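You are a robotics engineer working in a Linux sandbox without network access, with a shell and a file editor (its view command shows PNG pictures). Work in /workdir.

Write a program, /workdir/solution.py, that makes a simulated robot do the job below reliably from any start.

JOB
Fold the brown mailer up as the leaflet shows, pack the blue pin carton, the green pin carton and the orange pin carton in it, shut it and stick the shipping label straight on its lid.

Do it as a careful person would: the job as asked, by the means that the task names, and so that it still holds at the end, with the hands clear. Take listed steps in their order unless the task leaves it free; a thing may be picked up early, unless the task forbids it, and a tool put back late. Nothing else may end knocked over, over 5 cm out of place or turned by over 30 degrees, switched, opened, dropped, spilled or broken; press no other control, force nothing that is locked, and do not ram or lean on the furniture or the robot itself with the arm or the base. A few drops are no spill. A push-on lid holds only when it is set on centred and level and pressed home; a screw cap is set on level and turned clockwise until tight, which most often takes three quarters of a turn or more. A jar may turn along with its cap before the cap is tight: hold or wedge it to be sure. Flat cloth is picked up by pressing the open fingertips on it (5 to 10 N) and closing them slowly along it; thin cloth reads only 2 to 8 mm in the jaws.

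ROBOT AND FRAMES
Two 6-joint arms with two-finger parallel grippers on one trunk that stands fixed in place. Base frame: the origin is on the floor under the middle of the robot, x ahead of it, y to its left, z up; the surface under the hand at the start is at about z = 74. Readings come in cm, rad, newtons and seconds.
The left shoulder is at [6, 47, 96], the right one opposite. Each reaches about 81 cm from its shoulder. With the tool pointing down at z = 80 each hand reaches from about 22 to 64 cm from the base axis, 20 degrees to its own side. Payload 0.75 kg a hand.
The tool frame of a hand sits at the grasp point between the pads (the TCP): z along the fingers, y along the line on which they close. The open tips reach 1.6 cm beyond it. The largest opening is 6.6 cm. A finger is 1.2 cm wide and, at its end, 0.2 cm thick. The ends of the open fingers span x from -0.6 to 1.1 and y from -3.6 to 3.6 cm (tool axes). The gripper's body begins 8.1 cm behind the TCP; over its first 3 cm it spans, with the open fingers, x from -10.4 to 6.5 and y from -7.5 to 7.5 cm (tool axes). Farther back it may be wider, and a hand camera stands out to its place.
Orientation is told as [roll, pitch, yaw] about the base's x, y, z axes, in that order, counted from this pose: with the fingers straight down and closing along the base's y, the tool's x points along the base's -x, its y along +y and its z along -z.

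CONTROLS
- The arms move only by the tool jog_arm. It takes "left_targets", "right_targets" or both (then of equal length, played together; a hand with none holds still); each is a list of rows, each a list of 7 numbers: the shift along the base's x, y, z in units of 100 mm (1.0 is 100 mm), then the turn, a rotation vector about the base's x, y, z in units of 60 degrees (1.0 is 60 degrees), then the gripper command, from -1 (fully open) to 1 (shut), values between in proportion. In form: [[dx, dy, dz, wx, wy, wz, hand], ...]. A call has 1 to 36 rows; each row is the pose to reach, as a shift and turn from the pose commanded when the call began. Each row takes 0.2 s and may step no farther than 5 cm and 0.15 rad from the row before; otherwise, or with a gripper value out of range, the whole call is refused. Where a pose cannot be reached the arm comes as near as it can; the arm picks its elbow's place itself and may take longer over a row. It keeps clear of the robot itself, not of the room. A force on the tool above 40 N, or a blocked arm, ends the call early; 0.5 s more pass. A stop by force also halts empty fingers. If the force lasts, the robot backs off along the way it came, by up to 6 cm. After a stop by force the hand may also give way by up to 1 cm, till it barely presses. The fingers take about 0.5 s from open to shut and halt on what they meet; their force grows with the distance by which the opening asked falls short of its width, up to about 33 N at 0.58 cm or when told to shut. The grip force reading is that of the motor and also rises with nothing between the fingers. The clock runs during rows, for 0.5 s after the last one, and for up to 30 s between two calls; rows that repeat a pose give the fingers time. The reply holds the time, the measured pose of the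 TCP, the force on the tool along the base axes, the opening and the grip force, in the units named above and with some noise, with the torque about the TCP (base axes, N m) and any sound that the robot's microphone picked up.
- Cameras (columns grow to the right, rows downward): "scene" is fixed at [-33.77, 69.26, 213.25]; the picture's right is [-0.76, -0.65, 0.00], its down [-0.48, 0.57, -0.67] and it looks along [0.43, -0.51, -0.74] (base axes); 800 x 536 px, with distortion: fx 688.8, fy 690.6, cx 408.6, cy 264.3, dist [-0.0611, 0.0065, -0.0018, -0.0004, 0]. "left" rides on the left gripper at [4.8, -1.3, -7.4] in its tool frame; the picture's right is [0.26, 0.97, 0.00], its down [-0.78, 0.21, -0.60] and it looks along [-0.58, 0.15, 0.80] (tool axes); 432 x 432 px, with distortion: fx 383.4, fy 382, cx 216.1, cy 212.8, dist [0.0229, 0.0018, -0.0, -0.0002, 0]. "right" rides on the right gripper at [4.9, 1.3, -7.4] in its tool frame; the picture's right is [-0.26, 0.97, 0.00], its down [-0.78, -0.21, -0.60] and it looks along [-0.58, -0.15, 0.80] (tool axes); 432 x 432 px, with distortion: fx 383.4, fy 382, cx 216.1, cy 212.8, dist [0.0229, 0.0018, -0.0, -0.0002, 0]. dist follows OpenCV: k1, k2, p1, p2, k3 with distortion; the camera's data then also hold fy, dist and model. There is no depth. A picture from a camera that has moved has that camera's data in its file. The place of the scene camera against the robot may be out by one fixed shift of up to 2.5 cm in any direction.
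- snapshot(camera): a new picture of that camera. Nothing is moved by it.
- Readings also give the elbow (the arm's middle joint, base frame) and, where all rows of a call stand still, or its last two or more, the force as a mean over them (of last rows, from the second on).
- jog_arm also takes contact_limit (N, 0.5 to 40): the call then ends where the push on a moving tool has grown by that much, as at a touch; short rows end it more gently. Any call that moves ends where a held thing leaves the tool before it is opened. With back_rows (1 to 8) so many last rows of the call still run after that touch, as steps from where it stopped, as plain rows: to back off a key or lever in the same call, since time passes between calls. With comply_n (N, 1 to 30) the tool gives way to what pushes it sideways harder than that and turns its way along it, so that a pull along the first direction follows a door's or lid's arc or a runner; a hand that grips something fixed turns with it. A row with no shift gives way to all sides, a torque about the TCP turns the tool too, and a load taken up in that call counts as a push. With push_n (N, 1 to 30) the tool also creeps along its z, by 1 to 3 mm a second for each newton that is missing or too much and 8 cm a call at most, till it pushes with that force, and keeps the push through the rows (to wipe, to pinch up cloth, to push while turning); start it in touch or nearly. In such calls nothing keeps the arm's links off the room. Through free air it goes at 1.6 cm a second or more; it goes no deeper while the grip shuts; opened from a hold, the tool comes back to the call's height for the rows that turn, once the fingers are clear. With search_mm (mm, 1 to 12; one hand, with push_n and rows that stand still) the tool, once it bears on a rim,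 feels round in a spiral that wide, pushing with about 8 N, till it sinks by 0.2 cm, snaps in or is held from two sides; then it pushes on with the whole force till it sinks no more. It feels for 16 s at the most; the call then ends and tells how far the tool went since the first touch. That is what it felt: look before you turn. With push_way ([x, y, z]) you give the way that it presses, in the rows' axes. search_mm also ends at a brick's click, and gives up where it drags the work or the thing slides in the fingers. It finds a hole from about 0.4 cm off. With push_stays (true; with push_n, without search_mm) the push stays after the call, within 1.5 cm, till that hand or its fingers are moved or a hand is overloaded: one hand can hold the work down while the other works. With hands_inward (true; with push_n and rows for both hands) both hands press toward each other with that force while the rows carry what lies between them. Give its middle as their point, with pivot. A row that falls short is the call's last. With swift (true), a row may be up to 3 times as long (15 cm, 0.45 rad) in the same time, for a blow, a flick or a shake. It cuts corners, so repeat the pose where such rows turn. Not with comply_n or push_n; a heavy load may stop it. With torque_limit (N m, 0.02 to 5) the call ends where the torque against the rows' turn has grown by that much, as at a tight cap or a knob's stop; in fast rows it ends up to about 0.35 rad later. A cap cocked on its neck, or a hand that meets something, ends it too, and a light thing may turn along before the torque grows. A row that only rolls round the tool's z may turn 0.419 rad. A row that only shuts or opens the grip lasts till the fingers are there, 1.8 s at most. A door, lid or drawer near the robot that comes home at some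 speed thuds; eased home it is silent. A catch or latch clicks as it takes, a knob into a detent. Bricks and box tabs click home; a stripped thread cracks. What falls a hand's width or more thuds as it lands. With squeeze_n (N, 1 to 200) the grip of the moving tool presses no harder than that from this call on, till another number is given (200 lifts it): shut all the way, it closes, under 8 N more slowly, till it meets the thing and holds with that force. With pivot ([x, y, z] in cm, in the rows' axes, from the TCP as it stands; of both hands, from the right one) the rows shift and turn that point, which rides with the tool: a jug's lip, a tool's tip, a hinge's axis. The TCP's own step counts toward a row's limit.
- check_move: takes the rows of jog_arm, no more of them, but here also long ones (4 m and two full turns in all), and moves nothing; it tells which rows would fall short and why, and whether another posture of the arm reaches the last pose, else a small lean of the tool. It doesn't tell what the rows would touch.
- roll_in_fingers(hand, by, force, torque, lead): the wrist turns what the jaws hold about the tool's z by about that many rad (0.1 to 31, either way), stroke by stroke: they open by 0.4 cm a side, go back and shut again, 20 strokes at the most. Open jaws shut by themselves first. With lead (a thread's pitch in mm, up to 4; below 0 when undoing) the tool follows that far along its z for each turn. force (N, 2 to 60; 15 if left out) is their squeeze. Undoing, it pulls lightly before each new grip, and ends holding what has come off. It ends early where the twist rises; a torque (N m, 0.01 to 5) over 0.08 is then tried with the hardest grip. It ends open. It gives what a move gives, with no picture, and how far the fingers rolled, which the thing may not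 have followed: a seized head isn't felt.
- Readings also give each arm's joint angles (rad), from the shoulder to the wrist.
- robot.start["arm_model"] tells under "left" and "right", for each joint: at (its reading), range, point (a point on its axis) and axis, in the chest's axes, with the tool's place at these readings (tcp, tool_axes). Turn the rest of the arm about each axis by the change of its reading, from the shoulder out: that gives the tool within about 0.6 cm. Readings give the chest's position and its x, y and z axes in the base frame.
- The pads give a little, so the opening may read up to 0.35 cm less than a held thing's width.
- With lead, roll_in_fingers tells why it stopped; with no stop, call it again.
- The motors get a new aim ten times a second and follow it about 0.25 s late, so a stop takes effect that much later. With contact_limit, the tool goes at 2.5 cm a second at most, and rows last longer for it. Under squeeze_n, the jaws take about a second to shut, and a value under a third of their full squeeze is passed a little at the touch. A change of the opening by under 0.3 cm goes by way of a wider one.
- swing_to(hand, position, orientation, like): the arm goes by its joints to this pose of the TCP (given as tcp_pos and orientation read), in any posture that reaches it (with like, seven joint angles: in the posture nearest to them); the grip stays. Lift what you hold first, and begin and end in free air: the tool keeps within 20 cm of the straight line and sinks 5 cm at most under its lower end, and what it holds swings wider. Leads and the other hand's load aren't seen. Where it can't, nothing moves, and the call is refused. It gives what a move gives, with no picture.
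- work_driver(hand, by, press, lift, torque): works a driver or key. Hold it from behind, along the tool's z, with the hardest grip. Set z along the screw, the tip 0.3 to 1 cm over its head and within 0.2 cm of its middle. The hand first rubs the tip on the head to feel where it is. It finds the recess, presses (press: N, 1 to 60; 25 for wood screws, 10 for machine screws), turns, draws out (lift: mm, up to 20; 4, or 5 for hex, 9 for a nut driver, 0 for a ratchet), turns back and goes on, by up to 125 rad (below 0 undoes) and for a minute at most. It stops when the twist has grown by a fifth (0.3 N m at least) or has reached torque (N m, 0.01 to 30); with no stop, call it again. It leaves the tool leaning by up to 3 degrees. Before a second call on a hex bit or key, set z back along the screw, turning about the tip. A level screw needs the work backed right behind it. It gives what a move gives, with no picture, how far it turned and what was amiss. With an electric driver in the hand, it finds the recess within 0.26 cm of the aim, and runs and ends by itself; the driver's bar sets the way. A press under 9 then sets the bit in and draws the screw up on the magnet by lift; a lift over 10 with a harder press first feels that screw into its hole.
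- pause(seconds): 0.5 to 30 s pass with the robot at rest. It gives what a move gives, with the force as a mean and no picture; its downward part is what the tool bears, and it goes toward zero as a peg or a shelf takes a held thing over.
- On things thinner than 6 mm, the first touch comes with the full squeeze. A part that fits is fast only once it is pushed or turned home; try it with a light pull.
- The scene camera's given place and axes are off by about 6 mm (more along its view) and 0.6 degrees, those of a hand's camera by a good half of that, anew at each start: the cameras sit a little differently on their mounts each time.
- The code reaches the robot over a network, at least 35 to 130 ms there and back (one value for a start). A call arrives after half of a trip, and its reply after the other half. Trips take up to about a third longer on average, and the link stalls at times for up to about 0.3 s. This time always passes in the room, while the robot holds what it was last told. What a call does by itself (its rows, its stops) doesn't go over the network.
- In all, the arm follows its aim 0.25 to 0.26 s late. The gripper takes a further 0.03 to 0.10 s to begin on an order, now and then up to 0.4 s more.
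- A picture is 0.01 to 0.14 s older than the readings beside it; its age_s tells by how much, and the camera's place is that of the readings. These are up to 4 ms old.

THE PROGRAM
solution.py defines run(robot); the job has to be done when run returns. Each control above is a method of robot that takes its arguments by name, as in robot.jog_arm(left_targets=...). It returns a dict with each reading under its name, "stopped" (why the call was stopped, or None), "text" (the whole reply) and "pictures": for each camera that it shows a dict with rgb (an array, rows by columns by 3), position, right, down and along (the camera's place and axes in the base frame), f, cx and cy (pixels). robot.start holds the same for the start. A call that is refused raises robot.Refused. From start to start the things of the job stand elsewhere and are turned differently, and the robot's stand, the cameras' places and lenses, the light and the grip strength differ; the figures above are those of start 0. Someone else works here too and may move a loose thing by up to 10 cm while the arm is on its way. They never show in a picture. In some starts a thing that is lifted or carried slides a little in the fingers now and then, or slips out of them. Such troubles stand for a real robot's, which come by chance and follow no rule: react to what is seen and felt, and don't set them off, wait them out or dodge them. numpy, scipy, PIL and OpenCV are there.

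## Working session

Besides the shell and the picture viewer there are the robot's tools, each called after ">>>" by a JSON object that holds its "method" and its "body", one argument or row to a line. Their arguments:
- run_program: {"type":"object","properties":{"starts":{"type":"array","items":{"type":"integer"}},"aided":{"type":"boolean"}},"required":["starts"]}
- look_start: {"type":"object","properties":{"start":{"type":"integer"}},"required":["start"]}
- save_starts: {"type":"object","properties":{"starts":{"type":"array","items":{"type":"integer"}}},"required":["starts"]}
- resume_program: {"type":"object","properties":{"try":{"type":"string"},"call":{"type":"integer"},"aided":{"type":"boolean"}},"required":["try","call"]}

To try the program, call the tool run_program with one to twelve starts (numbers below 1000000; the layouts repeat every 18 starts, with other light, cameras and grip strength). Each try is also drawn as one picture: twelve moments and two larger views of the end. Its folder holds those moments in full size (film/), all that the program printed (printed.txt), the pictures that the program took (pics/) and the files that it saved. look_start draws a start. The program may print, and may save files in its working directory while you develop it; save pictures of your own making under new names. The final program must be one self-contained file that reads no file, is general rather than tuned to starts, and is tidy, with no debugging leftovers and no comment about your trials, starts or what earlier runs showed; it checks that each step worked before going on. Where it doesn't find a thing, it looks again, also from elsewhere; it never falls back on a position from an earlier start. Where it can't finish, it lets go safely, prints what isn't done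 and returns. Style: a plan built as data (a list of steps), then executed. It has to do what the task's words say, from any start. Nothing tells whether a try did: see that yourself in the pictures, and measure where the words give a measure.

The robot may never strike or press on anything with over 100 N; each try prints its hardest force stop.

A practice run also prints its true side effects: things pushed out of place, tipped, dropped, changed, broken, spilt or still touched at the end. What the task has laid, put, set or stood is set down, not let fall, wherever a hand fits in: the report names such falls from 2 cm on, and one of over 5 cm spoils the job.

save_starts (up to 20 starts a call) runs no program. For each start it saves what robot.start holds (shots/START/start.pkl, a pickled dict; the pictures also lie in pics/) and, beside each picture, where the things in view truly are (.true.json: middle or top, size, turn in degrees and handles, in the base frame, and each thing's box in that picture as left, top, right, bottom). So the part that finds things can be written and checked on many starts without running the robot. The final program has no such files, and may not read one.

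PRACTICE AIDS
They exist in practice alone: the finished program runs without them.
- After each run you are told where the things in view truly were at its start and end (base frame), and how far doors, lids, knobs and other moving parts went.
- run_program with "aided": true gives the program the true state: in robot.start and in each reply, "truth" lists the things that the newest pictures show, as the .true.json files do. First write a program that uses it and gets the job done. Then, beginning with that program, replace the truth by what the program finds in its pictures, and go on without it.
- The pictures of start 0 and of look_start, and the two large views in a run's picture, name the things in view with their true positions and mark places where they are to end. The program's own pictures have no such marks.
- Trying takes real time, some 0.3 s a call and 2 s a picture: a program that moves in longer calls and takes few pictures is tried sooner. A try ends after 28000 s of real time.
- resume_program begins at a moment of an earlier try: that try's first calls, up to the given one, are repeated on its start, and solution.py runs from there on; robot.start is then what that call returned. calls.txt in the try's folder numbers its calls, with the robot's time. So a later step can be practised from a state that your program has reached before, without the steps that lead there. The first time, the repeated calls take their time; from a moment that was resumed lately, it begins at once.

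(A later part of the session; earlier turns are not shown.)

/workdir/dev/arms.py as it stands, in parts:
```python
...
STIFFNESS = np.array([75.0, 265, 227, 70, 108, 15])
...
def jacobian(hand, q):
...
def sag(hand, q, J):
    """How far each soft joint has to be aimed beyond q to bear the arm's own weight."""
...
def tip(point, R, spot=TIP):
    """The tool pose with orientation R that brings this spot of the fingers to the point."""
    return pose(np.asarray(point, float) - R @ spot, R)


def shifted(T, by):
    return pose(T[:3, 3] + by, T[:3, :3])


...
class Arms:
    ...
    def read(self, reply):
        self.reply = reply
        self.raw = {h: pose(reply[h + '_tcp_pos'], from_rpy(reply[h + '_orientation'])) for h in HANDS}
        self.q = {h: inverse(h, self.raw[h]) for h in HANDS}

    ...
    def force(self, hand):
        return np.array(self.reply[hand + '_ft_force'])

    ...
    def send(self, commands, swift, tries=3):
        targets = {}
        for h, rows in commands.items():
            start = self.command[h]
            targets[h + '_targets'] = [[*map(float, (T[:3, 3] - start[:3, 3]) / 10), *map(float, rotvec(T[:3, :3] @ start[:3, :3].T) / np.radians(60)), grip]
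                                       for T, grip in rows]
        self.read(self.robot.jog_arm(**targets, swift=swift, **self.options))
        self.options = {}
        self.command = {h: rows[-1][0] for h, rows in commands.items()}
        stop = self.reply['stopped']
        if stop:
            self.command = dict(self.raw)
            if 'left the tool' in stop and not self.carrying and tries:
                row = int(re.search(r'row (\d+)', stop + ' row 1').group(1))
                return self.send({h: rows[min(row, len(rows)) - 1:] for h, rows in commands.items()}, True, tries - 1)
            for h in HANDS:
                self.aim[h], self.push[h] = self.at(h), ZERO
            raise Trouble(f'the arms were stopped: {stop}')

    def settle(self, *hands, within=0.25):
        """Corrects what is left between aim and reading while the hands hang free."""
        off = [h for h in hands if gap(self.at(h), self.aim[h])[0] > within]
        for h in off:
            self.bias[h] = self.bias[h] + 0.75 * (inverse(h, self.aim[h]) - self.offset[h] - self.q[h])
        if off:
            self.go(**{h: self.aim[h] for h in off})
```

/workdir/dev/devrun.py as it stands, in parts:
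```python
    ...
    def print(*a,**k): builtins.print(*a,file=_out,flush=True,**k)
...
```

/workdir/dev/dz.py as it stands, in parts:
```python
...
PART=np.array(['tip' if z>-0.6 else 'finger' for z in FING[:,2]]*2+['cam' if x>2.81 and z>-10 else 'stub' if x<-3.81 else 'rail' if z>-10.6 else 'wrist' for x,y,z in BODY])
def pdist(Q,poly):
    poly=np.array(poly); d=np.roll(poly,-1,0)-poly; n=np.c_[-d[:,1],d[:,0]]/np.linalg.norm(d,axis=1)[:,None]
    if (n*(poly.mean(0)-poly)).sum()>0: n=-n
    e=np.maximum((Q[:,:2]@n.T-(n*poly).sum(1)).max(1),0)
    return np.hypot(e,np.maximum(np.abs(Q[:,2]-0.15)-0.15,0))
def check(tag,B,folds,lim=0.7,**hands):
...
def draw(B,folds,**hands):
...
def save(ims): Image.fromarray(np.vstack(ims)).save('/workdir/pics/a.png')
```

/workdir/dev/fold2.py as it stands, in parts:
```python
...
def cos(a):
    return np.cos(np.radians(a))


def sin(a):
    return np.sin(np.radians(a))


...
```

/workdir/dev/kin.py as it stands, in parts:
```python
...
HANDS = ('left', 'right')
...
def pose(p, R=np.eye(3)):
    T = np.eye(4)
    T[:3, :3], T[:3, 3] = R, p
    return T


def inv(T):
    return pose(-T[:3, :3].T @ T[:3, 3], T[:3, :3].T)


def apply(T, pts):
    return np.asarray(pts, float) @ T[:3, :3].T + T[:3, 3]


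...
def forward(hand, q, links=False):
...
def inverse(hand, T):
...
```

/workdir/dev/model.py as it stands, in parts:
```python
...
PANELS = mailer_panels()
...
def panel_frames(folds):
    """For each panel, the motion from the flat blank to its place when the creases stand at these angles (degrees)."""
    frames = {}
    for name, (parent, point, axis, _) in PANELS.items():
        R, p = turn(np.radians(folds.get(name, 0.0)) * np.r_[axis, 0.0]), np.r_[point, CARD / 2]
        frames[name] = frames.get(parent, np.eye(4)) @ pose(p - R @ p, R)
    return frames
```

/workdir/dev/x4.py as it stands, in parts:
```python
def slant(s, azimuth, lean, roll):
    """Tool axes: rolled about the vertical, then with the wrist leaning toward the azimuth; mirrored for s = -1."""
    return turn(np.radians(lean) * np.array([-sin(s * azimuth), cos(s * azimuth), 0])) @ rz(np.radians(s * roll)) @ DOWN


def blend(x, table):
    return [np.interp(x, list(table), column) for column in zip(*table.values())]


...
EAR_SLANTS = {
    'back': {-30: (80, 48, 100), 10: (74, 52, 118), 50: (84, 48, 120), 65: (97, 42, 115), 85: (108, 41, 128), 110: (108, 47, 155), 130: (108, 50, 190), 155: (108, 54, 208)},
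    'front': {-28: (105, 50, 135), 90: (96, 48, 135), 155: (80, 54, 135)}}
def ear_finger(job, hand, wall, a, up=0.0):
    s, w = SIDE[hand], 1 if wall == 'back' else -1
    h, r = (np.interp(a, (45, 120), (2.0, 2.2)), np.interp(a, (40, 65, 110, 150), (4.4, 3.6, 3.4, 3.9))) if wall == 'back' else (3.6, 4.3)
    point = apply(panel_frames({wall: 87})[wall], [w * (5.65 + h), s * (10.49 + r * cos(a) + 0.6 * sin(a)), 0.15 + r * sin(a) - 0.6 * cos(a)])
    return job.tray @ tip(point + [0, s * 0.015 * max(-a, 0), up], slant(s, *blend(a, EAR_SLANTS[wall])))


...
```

```bash
cd /workdir; python3 - <<'E'
import pickle,numpy as np
np.set_printoptions(precision=2,suppress=True,linewidth=200)
L=pickle.load(open('runs/062_start7/log.pkl','rb'))
for i in range(169,177):
    n,k,r=L[i-110]
    print(i,n,r['stopped'],r['clock'])
    for h in('left','right'):
        t=np.array(k[h+'_targets']); print('  ',h,len(t),'first',t[0,:6]*[10,10,10,60,60,60],'last',t[-1,:6]*[10,10,10,60,60,60],'pos',r[h+'_tcp_pos'],np.degrees(r[h+'_orientation']),r[h+'_ft_force'],r[h+'_ft_torque'])
print(L[171-110][2]['text'][:600])
E
```

```text
169 jog_arm None 289.5
   left 3 first [ 0.05 -1.11  0.31 -0.22  0.16  0.25] last [-0.18 -3.13 -0.18  0.55  0.97 -0.05] pos [40.63, 8.52, 82.75] [-51.62  -5.61  10.71] [-5.0, 7.6, 4.6] [0.05, 0.09, -0.09]
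   right 3 first [0. 0. 0. 0. 0. 0.] last [0. 0. 0. 0. 0. 0.] pos [36.35, -8.8, 78.79] [  0.29 -12.61  97.52] [0.3, -3.0, 22.7] [-0.06, -0.26, -0.17]
170 jog_arm None 291.1
   left 5 first [ 0.13 -0.39  0.84  4.4  -0.92  0.45] last [-0.02 -0.95 -0.78 25.16 -2.85  3.91] pos [40.53, 7.51, 81.82] [-26.93 -12.38  10.31] [-4.1, 7.9, 3.4] [0.03, 0.04, 0.03]
   right 5 first [0. 0. 0. 0. 0. 0.] last [0. 0. 0. 0. 0. 0.] pos [36.35, -8.8, 78.79] [  0.29 -12.61  97.4 ] [-0.1, -2.6, 20.5] [0.19, -0.31, -0.1]
171 jog_arm stopped in row 3 (left hand): the held thing left the tool; the commanded pose is now the measured one 292.5
   left 3 first [ 0.28  0.19 -0.53  6.17 -1.81  1.08] last [ 0.69  0.42 -1.37 11.34 -6.56  3.09] pos [41.07, 7.93, 80.53] [-17.53 -18.22  10.6 ] [2.5, -4.4, 0.2] [0.03, 0.03, 0.02]
   right 3 first [0. 0. 0. 0. 0. 0.] last [0. 0. 0. 0. 0. 0.] pos [36.41, -8.8, 78.79] [  0.29 -12.61  97.23] [-1.0, -0.1, 2.7] [0.02, -0.1, -0.05]
172 jog_arm None 293.4
   left 1 first [ 0.03 -1.28  0.91  0.72 -3.45 -1.1 ] last [ 0.03 -1.28  0.91  0.72 -3.45 -1.1 ] pos [41.13, 7.83, 80.8] [-16.1  -20.4    9.57] [-2.6, 5.9, -3.1] [0.0, -0.01, -0.02]
   right 1 first [-1.19 -0.48 -1.63 -2.42  1.81  0.61] last [-1.19 -0.48 -1.63 -2.42  1.81  0.61] pos [36.43, -8.86, 78.81] [  0.4  -12.38  96.83] [1.7, 0.5, 10.6] [0.3, -0.27, -0.1]
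173 jog_arm stopped in row 2 (left hand): the held thing left the tool; the commanded pose is now the measured one 295.0
   left 2 first [ 0.24  0.36 -0.17  3.56 -1.91  0.61] last [ 0.48  0.67 -0.29  7.12 -3.84  1.08] pos [41.37, 8.16, 81.07] [ -9.63 -25.67   7.62] [-0.8, -0.1, 1.4] [-0.01, 0.02, -0.01]
   right 2 first [0. 0. 0. 0. 0. 0.] last [0. 0. 0. 0. 0. 0.] pos [36.6, -8.99, 78.8] [  0.11 -12.2   96.6 ] [1.8, 0.8, -0.1] [0.01, -0.1, -0.06]
174 jog_arm None 295.8
   left 1 first [ 0.21 -0.83  0.08 -0.5  -1.   -0.29] last [ 0.21 -0.83  0.08 -0.5  -1.   -0.29] pos [41.51, 8.03, 81.01] [ -9.68 -26.01   7.45] [-4.3, 5.5, 1.0] [0.06, 0.09, 0.01]
   right 1 first [-1.38 -0.29 -1.64 -2.03  2.05  1.27] last [-1.38 -0.29 -1.64 -2.03  2.05  1.27] pos [36.58, -9.12, 78.79] [  0.4  -11.97  96.6 ] [3.0, -0.9, 7.3] [0.25, -0.28, -0.27]
175 jog_arm None 297.6
   left 6 first [ 0.86  0.62  0.3  -1.09  1.7  -0.19] last [ 0.67  0.54  0.07 -1.38  3.95 -0.99] pos [41.72, 8.13, 80.99] [-10.49 -21.89   6.47] [-4.9, 4.1, 0.3] [0.07, -0.02, -0.01]
   right 6 first [0. 0. 0. 0. 0. 0.] last [0. 0. 0. 0. 0. 0.] pos [36.56, -9.14, 78.79] [  0.57 -11.86  96.6 ] [1.0, -1.6, 9.1] [0.18, -0.3, -0.24]
176 jog_arm None 300.1
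   left 9 first [ 0.14  0.71 -0.82  1.25  0.51  1.09] last [-0.95  1.73 -4.42 13.6   0.53  1.39] pos [41.83, 8.3, 79.66] [  0.8  -25.5    2.23] [-4.4, 3.9, 20.4] [0.01, 0.1, -0.24]
   right 9 first [0. 0. 0. 0. 0. 0.] last [0. 0. 0. 0. 0. 0.] pos [36.58, -9.13, 78.77] [  0.57 -11.97  96.49] [1.3, -0.7, 9.3] [0.11, -0.27, -0.28]
clock: 292.5
left_tcp_pos: [41.07, 7.93, 80.53]
left_orientation: [-0.306, -0.318, 0.185]
left_ft_force: [2.5, -4.4, 0.2]
left_ft_torque: [0.03, 0.03, 0.02]
left_grip_width: 3.8
left_grip_force: 1.4
left_joint angles: [0.883, 0.576, 0.0, 1.693, -0.262, 0.466, 1.227]
left_elbow: [19.51, 30.5, 117.9]
right_tcp_pos: [36.41, -8.8, 78.79]
right_orientation: [0.005, -0.22, 1.697]
right_ft_force: [-1.0, -0.1, 2.7]
right_ft_torque: [0.02, -0.1, -0.05]
right_grip_width: 0.29
right_grip_force: 20.1
right_joint angles: [0.829, 0.627, 0.0, 1.611, 0.243, 0.78, -1.03]
right_elbow: [21.11, -30.49, 116.81]
le
```

```bash
cd /workdir/dev; python3 - <<'E'
s=open('arms.py').read()
s=s.replace("            self.command = dict(self.raw)\n","            self.command = {h: self.holding(h) for h in HANDS}\n")
s=s.replace("    def settle(self,",'''    def holding(self, hand):
        """The command under which the arm stays where it is read, with the force that is read."""
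        q = self.q[hand]
        J = jacobian(hand, q)
        return forward(hand, q + sag(hand, q, J) - J.T @ np.r_[self.force(hand), self.reply[hand + '_ft_torque']] / STIFFNESS)

    def settle(self,''')
open('arms.py','w').write(s)
E
cat opt.py o4.py; sed -n 1,51p dz.py; python3 dry.py fold2.py,x1.py,x4.py 3 2>&1 | sed -n 1,200p | cut -c1-200
```

```text
"""DP over tool orientations (azimuth, lean, roll) along a tip path; numbers are for the left hand, mirrored for the right."""
import sys
src=open('/workdir/dev/dz.py').read()
exec(''.join(open('/workdir/dev/'+f).read() for f in ['kin.py','arms.py','model.py']))
from PIL import Image
exec(src[src.index('def loft'):].replace('def hand(','def handpts(').replace('=hand(T,w)','=handpts(T,w)').replace('pr(hand(T,w))','pr(handpts(T,w))'))
from scipy.ndimage import distance_transform_edt as edt
np.set_printoptions(precision=1,suppress=True,linewidth=200)
cos=lambda a:np.cos(np.radians(a)); sin=lambda a:np.sin(np.radians(a))
def slant(s,az,lean,roll):
    return turn(np.radians(lean)*np.array([-sin(s*az),cos(s*az),0]))@rz(np.radians(s*roll))@DOWN
G=np.array([(az,l,r) for l in range(0,97,8) for az in (np.arange(0,360,max(7.5,360/np.ceil(360*sin(max(l,1))/9))) if l else [0]) for r in range(-180,180,15)])
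LO=np.array([-32,-42,-3.]); H=0.35; DIM=(200,240,110)
def field(folds,extra=(),skip=()):
    g=np.ones(DIM,bool); F=panel_frames(folds); P=list(extra)
    for n,M in F.items():
        if n in skip: continue
        o=np.array(PANELS[n][3]); X,Y=np.meshgrid(np.arange(o[:,0].min(),o[:,0].max()+.01,0.2),np.arange(o[:,1].min(),o[:,1].max()+.01,0.2)); Q=np.c_[X.ravel(),Y.ravel(),X.ravel()*0+0.15]
        P.append(apply(M,Q[pdist(Q,o)<0.02]))
    I=np.round((np.vstack(P)-LO)/H).astype(int); I=I[((I>=0)&(I<DIM)).all(1)]; g[tuple(I.T)]=False; g[:,:,:int(round(3/H))+1]=False
    return (edt(g)*H-0.1).astype(np.float32)
def solve(knots,trays,hand='left',cap=2.0,smooth=1.0,start=None,show=False,fixed=None):
    s=SIDE[hand]; Rs=np.array([slant(s,*g) for g in G]); costs=[]; info=[]
    for k in knots:
        w=k.get('width',0); spot=np.array(k.get('spot',TIP)); ok=np.ones(len(G),bool) if 'allow' not in k else k['allow'](Rs); kin=np.zeros(len(G)); Q=np.zeros((len(G),6))
        ok&=Rs[:,2,2]<0.15
        for i in np.nonzero(ok)[0]:
            for (x,y),hh in trays:
                m=np.diag([1,SIDE[hh]*s,1.]); T=tip(m@k['point']+[x,y,74],m@Rs[i]@m,m@spot); q=inverse(hh,T)
                if q is None or (q<Q_LOW+0.15).any() or (q>Q_HIGH-0.15).any(): ok[i]=False; break
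                d=np.linalg.norm(T[:3,3]-T[:3,2]*WRIST-[6,47*SIDE[hh],96]); kin[i]=max(kin[i],max(d-57,0)**2*0.6+max(0.42-q[4],0)**2*60); Q[i]=q
        D=field(k['folds'],k.get('extra',()),k.get('skip',())); P=handpts(np.eye(4),w)-spot; r=np.linalg.norm(P,axis=1); keep=(r>1.5)&(np.arange(len(P))%2==0); P=P[keep]; need=np.minimum(0.55+0.12*r[keep],cap); part=PART[keep]
        c=np.full(len(G),1e6); inf={}
        for i in np.nonzero(ok)[0]:
            W=P@Rs[i].T+k['point']; d=D[tuple(np.clip(np.round((W-LO)/H).astype(int),0,np.array(DIM)-1).T)]
            d=np.minimum(d,np.hypot(np.maximum(W[:,0]+min(t[0][0] for t in trays)-19,0),np.maximum(W[:,2]-9,0))); d=np.minimum(d,np.hypot(np.maximum(35-s*W[:,1],0),np.maximum(W[:,2]-7.6,0))+0.5)
            j=np.argmin(d/need); c[i]=10*max(1-d[j]/need[j],0)**2+kin[i]; inf[i]=(part[j],d[j],need[j],kin[i])
        costs.append(c); info.append((inf,Q))
    from scipy.spatial.transform import Rotation
    quat=Rotation.from_matrix(Rs).as_quat(); live=[np.nonzero(c<min(c.min()+6,1e5))[0] for c in costs]
    if any(len(l)==0 for l in live): print('no way at',[i for i,l in enumerate(live) if len(l)==0]); return
    tot=costs[0][live[0]]; back=[]
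    for n in range(1,len(knots)):
        a,b=live[n-1],live[n]; best=np.zeros(len(b)); arg=np.zeros(len(b),int)
        for j0 in range(0,len(b),500):
            bb=b[j0:j0+500]; ang=2*np.arccos(np.clip(np.abs(quat[bb]@quat[a].T),0,1)); dq=np.abs(info[n][1][bb,None,3:]-info[n-1][1][None,a,3:]).max(-1)
            M=tot[None]+smooth*(4*ang**2+1.0*dq**2); arg[j0:j0+500]=M.argmin(1); best[j0:j0+500]=M.min(1)
        back.append(arg); tot=best+costs[n][b]
    j=tot.argmin(); path=[j]
    for arg in back[::-1]: j=arg[j]; path.append(j)
    ims=[]
    for n,j in enumerate(path[::-1]):
        i=live[n][j]; p,d,need,kin=info[n][0][i]; print(knots[n].get('tag',n),'az,lean,roll',G[i],f'{p} {d:.1f}/{need:.1f} kin {kin:.1f} q',np.degrees(info[n][1][i,3:]).round())
        if show and n in show: B=pose([*trays[0][0],74]); ims.append(draw(B,knots[n]['folds'],**{hand:(B@tip(knots[n]['point'],Rs[i],np.array(knots[n].get('spot',TIP))),knots[n].get('width',0))}))
    if ims: save(ims)
from opt import *
def tilted(tray,u,angle):
    R=ry(np.radians(angle)); return tray@pose(np.array([u,0,0])-R@[u,0,0],R)
def wg(tray,a,lean,sg,r=5):
    normal=np.array([sin(a),0,cos(a)]); R=turn(normal*np.radians(-lean))@tool([cos(a),0,-sin(a)],sg*normal)
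    return tray@pose([-5.65-r*cos(a),7.3,0.15+r*sin(a)],R)
for sg in(-1,1):
  for x0,tilt,yaw in((31.5,47,0),(31.5,55,0),(31.5,47,-15),(31.5,47,15),(36,47,0)):
    for lean in(0,10,20):
        Q=[]
        for y in(0,10):
            A,B=pose([x0,y,74],rz(np.radians(yaw))),pose([43.5,y,74])
            for T in [wg(tilted(A,5.65,tilt),0,lean,sg,r) for r in(11,5)]+[wg(tilted(between(A,B,t),5.65,tilt*k),a,lean,sg) for t,k,a in((0.2,0.9,10),(0.4,0.75,20),(0.6,0.6,32),(0.8,0.4,45),(1,0.1,75),(1,0,104))]: Q.append(np.degrees(inverse('left',T)))
        Q=np.array(Q); q5=Q[:,5]%360 if sg<0 else Q[:,5]
        print(sg,x0,tilt,yaw,'lean',lean,'q3 %.0f..%.0f q4min %.0f q5 %.0f..%.0f'%(Q[:,3].min(),Q[:,3].max(),Q[:,4].min(),q5.min(),q5.max()))
import sys; RESUME=None
exec(open('/workdir/dev/kin.py').read()+open('/workdir/dev/model.py').read()+open('/workdir/dev/core2.py').read().replace("open('out.txt','w')","sys.stdout"))
from PIL import Image
def loft(secs,n=7):
    P=[]
    for (z0,*a),(z1,*b) in zip(secs,secs[1:]):
        for t in np.linspace(0,1,int(abs(z1-z0)/0.5)+2):
            x0,x1,y0,y1=np.array(a)+t*(np.array(b)-a); z=z0+t*(z1-z0)
            xs=np.linspace(x0,x1,int((x1-x0)/0.6)+2); ys=np.linspace(y0,y1,int((y1-y0)/0.6)+2)
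            P+=[(x,y,z) for x in xs for y in ys if t in(0,1) or x in(x0,x1) or y in(y0,y1)]
    return np.array(P)
FING=loft([(1.6,0,1.05,0,0.2),(-0.5,-0.9,1.4,0.1,1.1),(-3.8,-2.4,2.0,0.35,2.5),(-5.3,-2.9,2.9,0.45,2.6),(-7,-2,2,0.6,2.6)])
BODY=np.r_[loft([(-7,-2,2,-7.5,7.5),(-10.5,-2.8,2.8,-7.5,7.5)]),loft([(-7.2,2.8,6.6,-2.5,2.5),(-9.7,2.8,6.6,-2.5,2.5)]),loft([(-10.5,-3.8,2.8,-1.8,1.8),(-13.6,-3.8,2.5,-1.8,1.8),(-14,-3.6,3.6,-3.7,3.7),(-23,-3.6,3.6,-3.7,3.7)]),loft([(-9.6,-10.4,-3.8,-2.2,2.2),(-14.3,-10.4,-3.8,-2.2,2.2)])]
def hand(T,w): return apply(T,np.r_[FING+[0,w/2,0],FING*[1,-1,1]-[0,w/2,0],BODY])
PART=np.array(['tip' if z>-0.6 else 'finger' for z in FING[:,2]]*2+['cam' if x>2.81 and z>-10 else 'stub' if x<-3.81 else 'rail' if z>-10.6 else 'wrist' for x,y,z in BODY])
def pdist(Q,poly):
    poly=np.array(poly); d=np.roll(poly,-1,0)-poly; n=np.c_[-d[:,1],d[:,0]]/np.linalg.norm(d,axis=1)[:,None]
    if (n*(poly.mean(0)-poly)).sum()>0: n=-n
    e=np.maximum((Q[:,:2]@n.T-(n*poly).sum(1)).max(1),0)
    return np.hypot(e,np.maximum(np.abs(Q[:,2]-0.15)-0.15,0))
def check(tag,B,folds,lim=0.7,**hands):
    from scipy.spatial import cKDTree
    F=panel_frames(folds); out=[]; PP=[]
    for h,T in hands.items():
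        T,w=T if isinstance(T,tuple) else (T,0)
        q=inverse(h,T); d=np.linalg.norm(T[:3,3]-T[:3,2]*WRIST-[6,47*SIDE[h],96])
        o=f'{h[0]} d={d:.0f}'
        if q is None: o+=' UNREACH'
        else:
            o+=f' q3={np.degrees(q[3]):.0f} q4={np.degrees(q[4]):.0f} q5={np.degrees(q[5]):.0f}'
            if (q<Q_LOW+0.05).any() or (q>Q_HIGH-0.05).any(): o+=' LIMIT'
        P=hand(T,w); PP.append(P); m=PART!='tip'
        def rep(n,D):
            i=np.argmin(np.where(m,D,99)); return f' [{n}:{PART[i]} {D[i]:.1f}]' if D[i]<lim else ''
        o+=rep('table',P[:,2]-74)+rep('plate',np.hypot(np.maximum(P[:,0]-19,0),np.maximum(P[:,2]-83,0))-0.5)
        for n,M in F.items(): o+=rep(n,pdist(apply(inv(B@M),P),PANELS[n][3]))
        out.append(o)
    if len(PP)==2: out.append(f'gap {cKDTree(PP[0]).query(PP[1])[0].min():.1f}')
    print(tag,' | '.join(out))
def draw(B,folds,**hands):
    F=panel_frames(folds); ims=[]
    for az,el in ((180,89),(180,0),(-90,0),(215,30)):
        R=(rz(np.radians(az))@ry(-np.radians(el))); V=np.array([R[:,1],-R[:,2],R[:,0]]); im=np.full((400,450,3),255,np.uint8)
        pr=lambda P:((P-B[:3,3]-[0,0,7])@V.T*[8,8,1]+[225,220,0])
        for h,T in hands.items():
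            T,w=T if isinstance(T,tuple) else (T,0)
            for x,y,z in pr(hand(T,w)): cv2.circle(im,(int(x),int(y)),1,(90,90,255) if h=='left' else (60,160,60),-1)
        for n,M in F.items(): cv2.polylines(im,[pr(apply(B@M,np.c_[PANELS[n][3],[0.15]*len(PANELS[n][3])]))[:,:2].astype(np.int32)],True,(170,80,0),1,cv2.LINE_AA)
        ims.append(im)
    return np.hstack(ims)
def save(ims): Image.fromarray(np.vstack(ims)).save('/workdir/pics/a.png')
== setup () 0 # 0
== start_back () 0 # 0
  ROW TOO LONG 1 left 23.8 0.31
  ROW TOO LONG 1 right 20.1 0.3
  #1 line 180 start_back n=15: [r feeder 0.2 rail@8]
== raise_back () 13 # 6
  #8 line 570 raise_back n=4: [l left wing 0.4 rail@3]
== crease_back () 21 # 9
== take_front () 36 # 13
== shift_tray ('left', 42, 3) 55 # 22
== ear ('right', 'back') 59 # 25
  #29 line 681 ear n=2: [r right inner 0.7 finger@0] [r right wing 0.3 cam@1]
  #30 line 681 ear n=9: [r right wing 0.0 cam@0] [r right inner 0.0 stub@5]
  #31 line 681 ear n=10: [r right wing 0.0 cam@3] [r back 0.3 finger@9] [r lid 0.4 rail@9]
  #32 line 685 ear n=14: [r right wing 0.0 cam@2] [r right inner 0.7 stub@11]
== ear ('right', 'front') 76 # 33
  #38 line 681 ear n=6: [r right inner 0.7 rail@0]
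  #39 line 681 ear n=6: [r right back ear 0.7 finger@3] [r front 0.0 finger@4]
  #40 line 685 ear n=6: [r front 0.0 finger@0] [r right back ear 0.7 finger@1]
== raise_side ('right',) 89 # 41
  #43 line 726 raise_side n=9: [r feeder 0.3 rail@2]
== push_lid ('right',) 99 # 45
== square_front ('left',) 106 # 47
== roll_side ('right',) 107 # 48
  #54 line 755 roll_side n=2: [r right front ear 0.6 finger@1]
== close_side ('right',) 118 # 54
  #56 line 774 close_side n=9: [r right front ear 0.3 finger@6] [r tuck 0.1 stub@5]
  #57 line 777 close_side n=6: [r tuck 0.2 stub@0] [r right front ear 0.3 finger@0]
== lock_side ('right',) 124 # 57
  #58 line 782 lock_side n=12: [r sing 0.3 @5]
  #63 line 787 lock_side n=8: [r sing 0.3 @3]
  #65 line 787 lock_side n=2: [hands 2.0 stub-rail@0]
  #66 line 787 lock_side n=2: [hands 2.0 stub-rail@0]
  #67 line 787 lock_side n=2: [hands 2.0 stub-rail@0]
== shift_tray ('left', 38, 0, 0) 145 # 70
== release ('left',) 147 # 71
== take_wall ('right',) 150 # 73
== shift_tray ('right', 42, -2) 155 # 75
== ear ('left', 'back') 158 # 78
  #82 line 681 ear n=2: [l left inner 0.7 finger@0] [l left wing 0.3 cam@1]
  #83 line 681 ear n=9: [l left wing 0.0 cam@0] [l left inner 0.0 stub@5]
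  #84 line 681 ear n=10: [l left wing 0.0 cam@3] [l back 0.3 finger@9] [l lid 0.4 rail@9]
  #85 line 685 ear n=14: [l left wing 0.0 cam@2] [l left inner 0.7 stub@11]
== ear ('left', 'front') 176 # 86
  #91 line 681 ear n=6: [l left inner 0.7 rail@0]
  #92 line 681 ear n=6: [l left back ear 0.7 finger@3] [l front 0.0 finger@4]
  #93 line 685 ear n=6: [l front 0.0 finger@0] [l left back ear 0.7 finger@1]
== raise_side ('left',) 189 # 94
== push_lid ('left',) 199 # 98
== square_front ('right',) 206 # 100
== roll_side ('left',) 207 # 101
  #107 line 755 roll_side n=2: [l left front ear 0.6 finger@1]
== close_side ('left',) 218 # 107
  #109 line 774 close_side n=9: [l left front ear 0.3 finger@6] [l tuck 0.1 stub@5] [hands 1.3 rail-stub@6]
  #110 line 777 close_side n=6: [l tuck 0.2 stub@0] [l left front ear 0.3 finger@0] [hands 1.3 rail-stub@0]
== lock_side ('left',) 224 # 110
  #111 line 782 lock_side n=12: [l sing 0.3 @4]
  #116 line 787 lock_side n=8: [l sing 0.3 @3]
  #117 line 787 lock_side n=6: [hands 1.4 rail-stub@4]
  #118 line 787 lock_side n=2: [hands 0.8 rail-stub@0]
  #119 line 787 lock_side n=2: [hands 0.8 rail-stub@0]
  #120 line 787 lock_side n=2: [hands 0.8 rail-stub@0]
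  #121 line 787 lock_side n=2: [hands 1.2 rail-stub@0]
  #122 line 796 lock_side n=10: [hands 1.2 rail-stub@0]
== shift_tray ('right', 38, 3, 0) 245 # 123
== release ('right',) 247 # 124
== pack ('orange', 0) 251 # 126
  #129 line 843 pack n=18: [l lid 0.2 rail@17] [l tuck 0.3 rail@17]
  #130 line 846 pack n=7: [l lid 0.0 rail@3] [l tuck 0.3 rail@0]
  #131 line 848 pack n=10: [l front 0.0 finger@0] [l lid 0.0 rail@0] [l tuck 0.3 rail@5]
== pack ('blue', 1) 264 # 131
  #134 line 843 pack n=18: [l lid 0.2 rail@17] [l tuck 0.3 rail@17]
  #135 line 846 pack n=6: [l lid 0.0 rail@3] [l tuck 0.3 rail@0]
  #136 line 848 pack n=10: [l front 0.0 finger@0] [l lid 0.0 rail@0] [l tuck 0.3 rail@5]
== pack ('green', 2) 277 # 136
  #139 line 843 pack n=18: [l lid 0.2 rail@17] [l tuck 0.3 rail@17]
  #140 line 846 pack n=5: [l lid 0.0 rail@3] [l tuck 0.3 rail@0]
  #141 line 848 pack n=9: [l front 0.4 finger@0] [l lid 0.0 rail@0] [l tuck 0.3 rail@4]
== fold_tuck ('left',) 289 # 141
  #144 line 869 fold_tuck n=6: [l lim 0.0 [ 0.63  0.23  2.04  1.89  0.49 -2.95]@5]
  #145 line 869 fold_tuck n=12: [l lim 0.0 [0.71 0.74 2.14 2.85 1.6  1.24]@11] [l left outer 0.1 rail@11] [l left top 0.2 rail@11]
  #146 line 871 fold_tuck n=14: [l lim 0.0 [0.74 0.36 2.25 2.84 0.91 1.93]@6] [l left outer 0.4 rail@0] [l left top 0.3 rail@0]
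== start_wings () 301 # 146
  #149 line 888 start_wings n=9: [r sing 0.2 @6] [l sing 0.3 @6] [l lim 0.0 [ 0.71  0.22  2.26  2.95  0.28 -2.96]@6] [r lim 0.0 [ 0.84  0.32  2.1  -2.89  0.21  2.97]@6]
  #150 line 890 start_wings n=10: [l sing 0.3 @1] [r sing 0.2 @1] [l lim 0.0 [ 0.72  0.22  2.26  3.02  0.27 -3.02]@1] [r lim 0.0 [ 0.78  0.32  2.1   2.81  0.22 -2.84]@2]
== guide_wings () 314 # 150
Traceback (most recent call last):
  File "/workdir/dev/dry.py", line 70, in <module>
    print('==',p[0].__name__,p[1:],round(clock[0]),'#',count[0]); p[0](job,*p[1:])
                                                                  ~~~~^^^^^^^^^^^^
  File "<string>", line 1204, in guide_wings
  File "/workdir/dev/dry.py", line 17, in go
    before=dict(job.folds); _go(s,**k); count[0]+=1
                            ~~~^^^^^^^
  File "<string>", line 197, in go
  File "<string>", line 214, in track
  File "/workdir/dev/dry.py", line 56, in joints
    if q is None: raise Trouble(f'{h} {T[:3,3]} unreachable')
                  ^^^^^^^^^^^^^^^^^^^^^^^^^^^^^^^^^^^^^^^^^^^
Trouble: right [52.93 -8.8  90.6 ] unreachable
```

```bash
cd /workdir/dev; cat o1.py o2.py o3.py; cat > /tmp/v.py <<'E'
import sys
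sys.argv=['x']
exec(open('/workdir/dev/srch.py').read())
class J: tray=pose([42,0,74])
ims=[]
for a in (-25,30,65,85,110,150):
    f={'front':87,'back':88,'left inner':30,'left back ear':max(min(a,155),-17)}
    T=ear_finger(J,'left','back',a); check(str(a),J.tray,f,lim=1.5,left=T)
    if a in(30,65,110): ims.append(draw(J.tray,f,left=T))
save(ims)
E
python3 /tmp/v.py
```

```text
from opt import *
def ear(a,folds,h=2.2,r=4.4,wall='back'):
    f={**folds,f'left {wall} ear':a}; w=1 if wall=='back' else -1
    return dict(tag=a,folds=f,point=apply(panel_frames(f)[wall],[w*(5.65+h),10.49+r*cos(a)+0.65*sin(a),0.15+r*sin(a)-0.65*cos(a)]))
for x,front in((39,0),(42,88)):
    print(x,front)
    solve([ear(a,{'back':86,'front':front,'left inner':30,'right inner':30}) for a in(-50,-25,0,25,50,75,100,125,150)],[((x,0),'left'),((x,10),'right')][:1 if front==0 else 2])
from opt import *
def ear(a,folds,h=1.6,r=4.5,wall='back'):
    f={**folds,f'left {wall} ear':a}; w=1 if wall=='back' else -1
    return dict(tag=a,folds=f,point=apply(panel_frames(f)[wall],[w*(5.65+h),10.49+r*cos(a)+0.65*sin(a),0.15+r*sin(a)-0.65*cos(a)]))
T=[((42.5,2),'left'),((42.5,10),'right')]
if sys.argv[1]=='b': solve([ear(a,{'back':87,'front':88,'left inner':30,'right inner':30},h=2.2) for a in(-10,10,30,50,65,80,95,110,125,140,155)],T,smooth=2)
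else: solve([ear(a,{'back':87,'front':88,'left inner':30,'right inner':30,'left back ear':85},h=3.6,r=4.3,wall='front') for a in(-28,0,30,60,90,115,135,155)],T,smooth=3)
from opt import *
import itertools
def Rof(lean,lam,psi): return rx(-np.radians(lean))@ry(-np.radians(lam))@rz(np.radians(psi))@DOWN
X=float(sys.argv[1]); stages=[]
for bend in (65,80,95,110,125,140,160,180):
    f={'back':88,'front':88,'left outer':90,'left top':bend*0.4,'left inner':bend*0.6,'left back ear':90,'left front ear':90}
    D=field(f,skip=('left outer','left top','left inner','left back ear','left front ear')); res=[]
    along=np.array([0,-sin(bend),cos(bend)]); nrm=np.array([0,-cos(bend),-sin(bend)])*-1; root=np.array([0,10.82-0.69*sin(bend*.4),7.46+0.69*cos(bend*.4)])
    for lean,lam,psi in itertools.product(range(-5,66,5),range(-10,36,5),range(-40,41,10)):
        if abs(psi)>(40 if bend<150 else 20 if bend<170 else 0) or (bend==180 and lean!=0): continue
        R=Rof(lean,lam,psi); U=tip([-0.8,11,4],R,TIP+[0,2,0]); Q=[]; far=0
        for y in(2,-4,-10):
            W=pose([X,y,74])@U; q=inverse('left',W); far=max(far,np.linalg.norm(W[:3,3]-W[:3,2]*WRIST-[6,47,96])); Q.append(np.degrees(q) if q is not None else np.zeros(6))
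        Q=np.array(Q)
        if np.abs(Q[:,3]).max()>105 or Q[:,4].min()<8: continue
        kin=max(20-Q[:,4].min(),0)**2*0.02+max(far-57,0)**2*0.6+(psi/30)**2*0.3; best=None
        if R[:,2]@nrm>0.15 and bend<170: continue
        for d,u in itertools.product((1.5,2.3,3.1,3.9),(-2.5,-1.5,-0.5,0.5)):
            o=np.array([u,11,7.5-d]); w=((o-root)@nrm-0.15)/(R[:,1]@nrm); i=o-w*R[:,1]; r=(i-root)@along
            if not(0<w<=6.6 and 2.8<r<6.2 and abs(i[0])<3.6): continue
            P=handpts(tip(o,R,TIP+[0,w/2,0]),w)[PART!='tip'][::2]
            dd=D[tuple(np.clip(np.round((P-LO)/H).astype(int),0,np.array(DIM)-1).T)]; j=dd.argmin(); c=max(2-dd[j],0)**2*3+kin+max(2.5-d,0)*0.3
            if best is None or c<best[0]: best=(c,lean,lam,psi,d,u,w,r,i[0],dd[j],PART[PART!='tip'][::2][j],far,Q[:,3].round(),Q[:,4].round())
        if best: res.append(best)
    res.sort(key=lambda r:r[0]); stages.append((bend,res[:200]))
tot=np.array([r[0] for r in stages[0][1]]); back=[]
for (_,a),(_,b) in zip(stages,stages[1:]):
    A=np.array([r[1:6] for r in a],float); B=np.array([r[1:6] for r in b],float); M=tot[None]+(((B[:,None]-A[None])/[25,20,25,2,2])**2).sum(-1)
    back.append(M.argmin(1)); tot=M.min(1)+[r[0] for r in b]
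j=tot.argmin(); path=[j]
for k in back[::-1]: j=k[j]; path.append(j)
for (bend,res),j in zip(stages,path[::-1]): r=res[j]; print(bend,'c %.1f lean %d lam %d psi %d d %.1f u %.1f w %.1f r %.1f ui %.1f clear %.1f %s far %.0f'%r[:12],*r[12:])
-25 l d=50 q3=60 q4=59 q5=83 [table:stub 1.3] [left back ear:finger 0.3]
30 l d=46 q3=66 q4=56 q5=92 [left back ear:finger 0.8] [left wing:cam 0.9] [left inner:finger 0.8]
65 l d=42 q3=75 q4=35 q5=80 [left back ear:finger 0.5] [left wing:cam 0.0] [left inner:stub 1.3]
85 l d=40 q3=86 q4=24 q5=83 [left back ear:finger 0.7] [left wing:cam 0.0] [left inner:stub 0.2]
110 l d=40 q3=103 q4=28 q5=94 [left back ear:finger 1.3] [left wing:cam 0.0] [left inner:rail 1.0]
150 l d=41 q3=113 q4=32 q5=136 [left back ear:finger 0.7] [left wing:cam 0.5] [left outer:rail 1.3] [left top:rail 1.2] [left inner:rail 1.2]
```

View /workdir/pics/a.png

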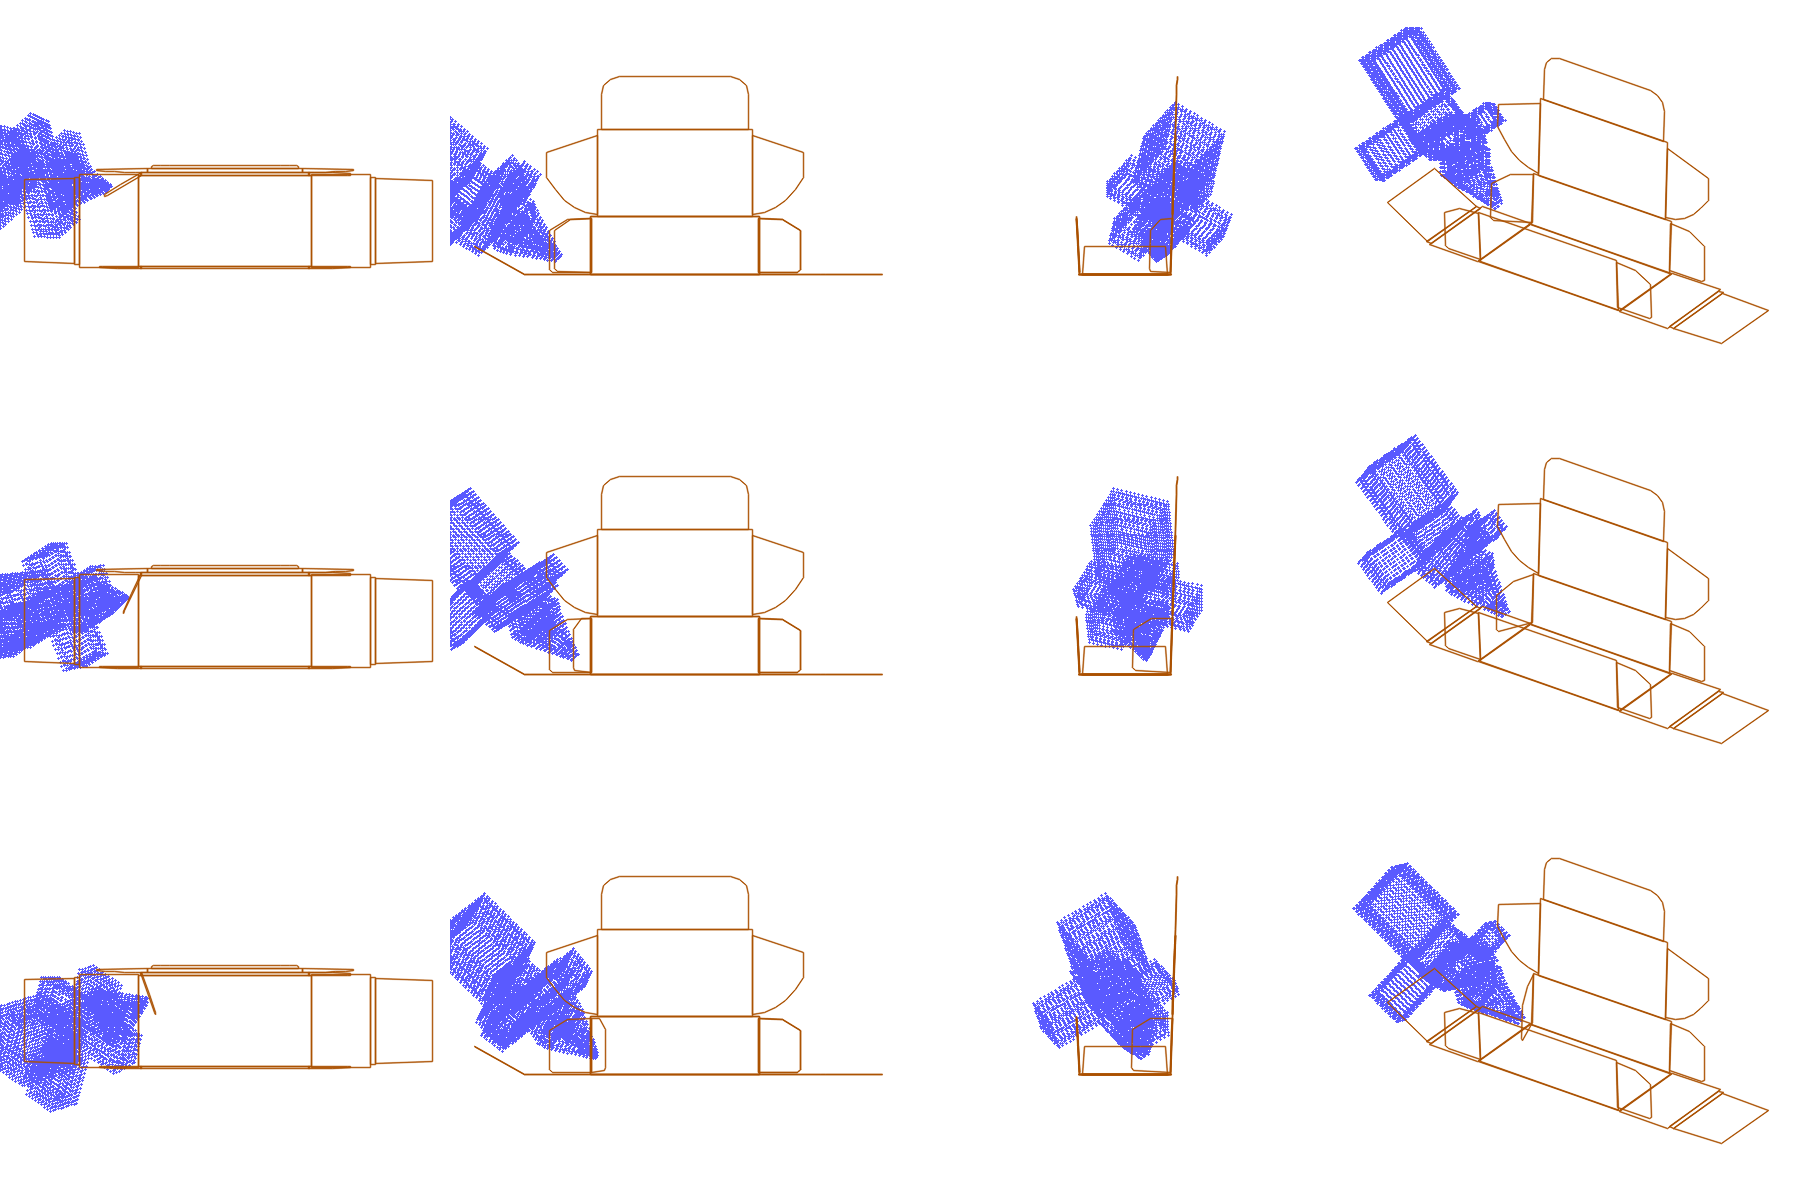

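```bash
cd /workdir/dev; cat > o5.py <<'E'
import sys
exec(open('/workdir/dev/srch.py').read())
rng=np.random.default_rng(0)
K=[-30,10,35,55,75,95,115,135,155]
X=np.array([[*blend(a,EAR_SLANTS['back']),np.interp(a,(45,120),(2.0,2.2)),np.interp(a,(40,65,110,150),(4.4,3.6,3.4,3.9))] for a in K])
P0=handpts(np.eye(4),0)[PART!='tip'][::2]; PT=PART[PART!='tip'][::2]
NEED={'left inner':1.9,'left wing':0.8,'lid':1.0,'back':0.5,'left back ear':0.45,'left outer':1.0,'left top':1.0,'front':1.2,'left front ear':1.0}
def knot(a,x,show=False):
    az,l,ro,h,r=x; f={'front':87,'back':88,'left inner':33,'left back ear':max(a-3,-17)}; F=panel_frames(f)
    T=tip(apply(panel_frames({'back':87})['back'],[5.65+h,10.49+r*cos(a)+0.6*sin(a),0.15+r*sin(a)-0.6*cos(a)]),slant(1,az,l,ro)); P=apply(T,P0); c=0; o={}
    for n,need in NEED.items():
        d=pdist(apply(inv(F[n]),P),PANELS[n][3]); c+=np.sum(np.sort(np.maximum(1-d/need,0))[-6:]**2)/6*(2 if n=='left inner' else 1); o[n]=round(d.min(),1)
    c+=max(1-P[:,2].min()/1.4,0)**2*2; q4=9
    for y in(-3,3,-10):
        q=inverse('left',shifted(T,[42,y,74]))
        if q is None: return 99
        c+=max(0.36-q[4],0)**2*30+max(abs(q[5])-2.7,0)**2*10; q4=min(q4,q[4])
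    c+=max(r-4.4,0)**2*5+max(3.3-r,0)**2*5+max(1.8-h,0)**2*5+max(h-4.5,0)**2
    if show: print(a,x.round(1),{k:v for k,v in o.items() if v<NEED[k]+0.2},'tab',P[:,2].min().round(1),'q4',round(q4,2))
    return c
def local(X,i):
    c=knot(K[i],X[i])
    for j in(i-1,i+1):
        if 0<=j<len(K): c+=0.6*knot((K[i]+K[j])/2,(X[i]+X[j])/2)+0.03*np.sum(((X[i]-X[j])/[15,10,25,1,1])**2)
    return c
import time; t=time.time()
while time.time()-t<75:
    for i in range(len(K)):
        c=local(X,i)
        for k in range(6):
            Y=X.copy(); Y[i]+=rng.normal(size=5)*[5,3,8,0.3,0.2]*rng.choice([0.4,1]); d=local(Y,i)
            if d<c: X,c=Y,d
for a,x in zip(K,X): knot(a,x,True)
print({a:(*map(int,x[:3].round()),*map(float,x[3:].round(1))) for a,x in zip(K,X)})
E
python3 o5.py | sed 's/np.float64//g'
```

```text
-30 [ 76.9  52.4 104.4   2.8   4.4] {'left back ear': (0.4)} tab 1.4 q4 1.05
10 [ 85.9  50.4 105.7   3.    4.4] {'left inner': (1.9), 'left back ear': (0.5)} tab 1.9 q4 0.82
35 [ 93.7  47.3 108.7   3.1   4.4] {'left back ear': (0.5)} tab 2.9 q4 0.64
55 [100.8  44.4 111.6   3.1   4.4] {'left wing': (0.8), 'left back ear': (0.6)} tab 3.7 q4 0.49
75 [103.4  38.3 122.7   3.3   4.4] {'left wing': (0.8)} tab 4.5 q4 0.44
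95 [106.7  40.8 138.5   3.3   4.4] {'left wing': (0.7)} tab 4.3 q4 0.36
115 [107.4  50.9 198.3   3.4   4.4] {'left inner': (1.7), 'left wing': (0.7)} tab 3.3 q4 0.38
135 [109.7  53.4 208.2   3.2   4.3] {'left inner': (1.9), 'left wing': (0.9)} tab 2.6 q4 0.37
155 [111.2  55.2 214.6   2.9   4.2] {'left inner': (1.8), 'left wing': (0.7), 'left front ear': (1.0)} tab 1.9 q4 0.36
{-30: (77, 52, 104, 2.8, 4.4), 10: (86, 50, 106, 3.0, 4.4), 35: (94, 47, 109, 3.1, 4.4), 55: (101, 44, 112, 3.1, 4.4), 75: (103, 38, 123, 3.3, 4.4), 95: (107, 41, 138, 3.3, 4.4), 115: (107, 51, 198, 3.4, 4.4), 135: (110, 53, 208, 3.2, 4.3), 155: (111, 55, 215, 2.9, 4.2)}
```

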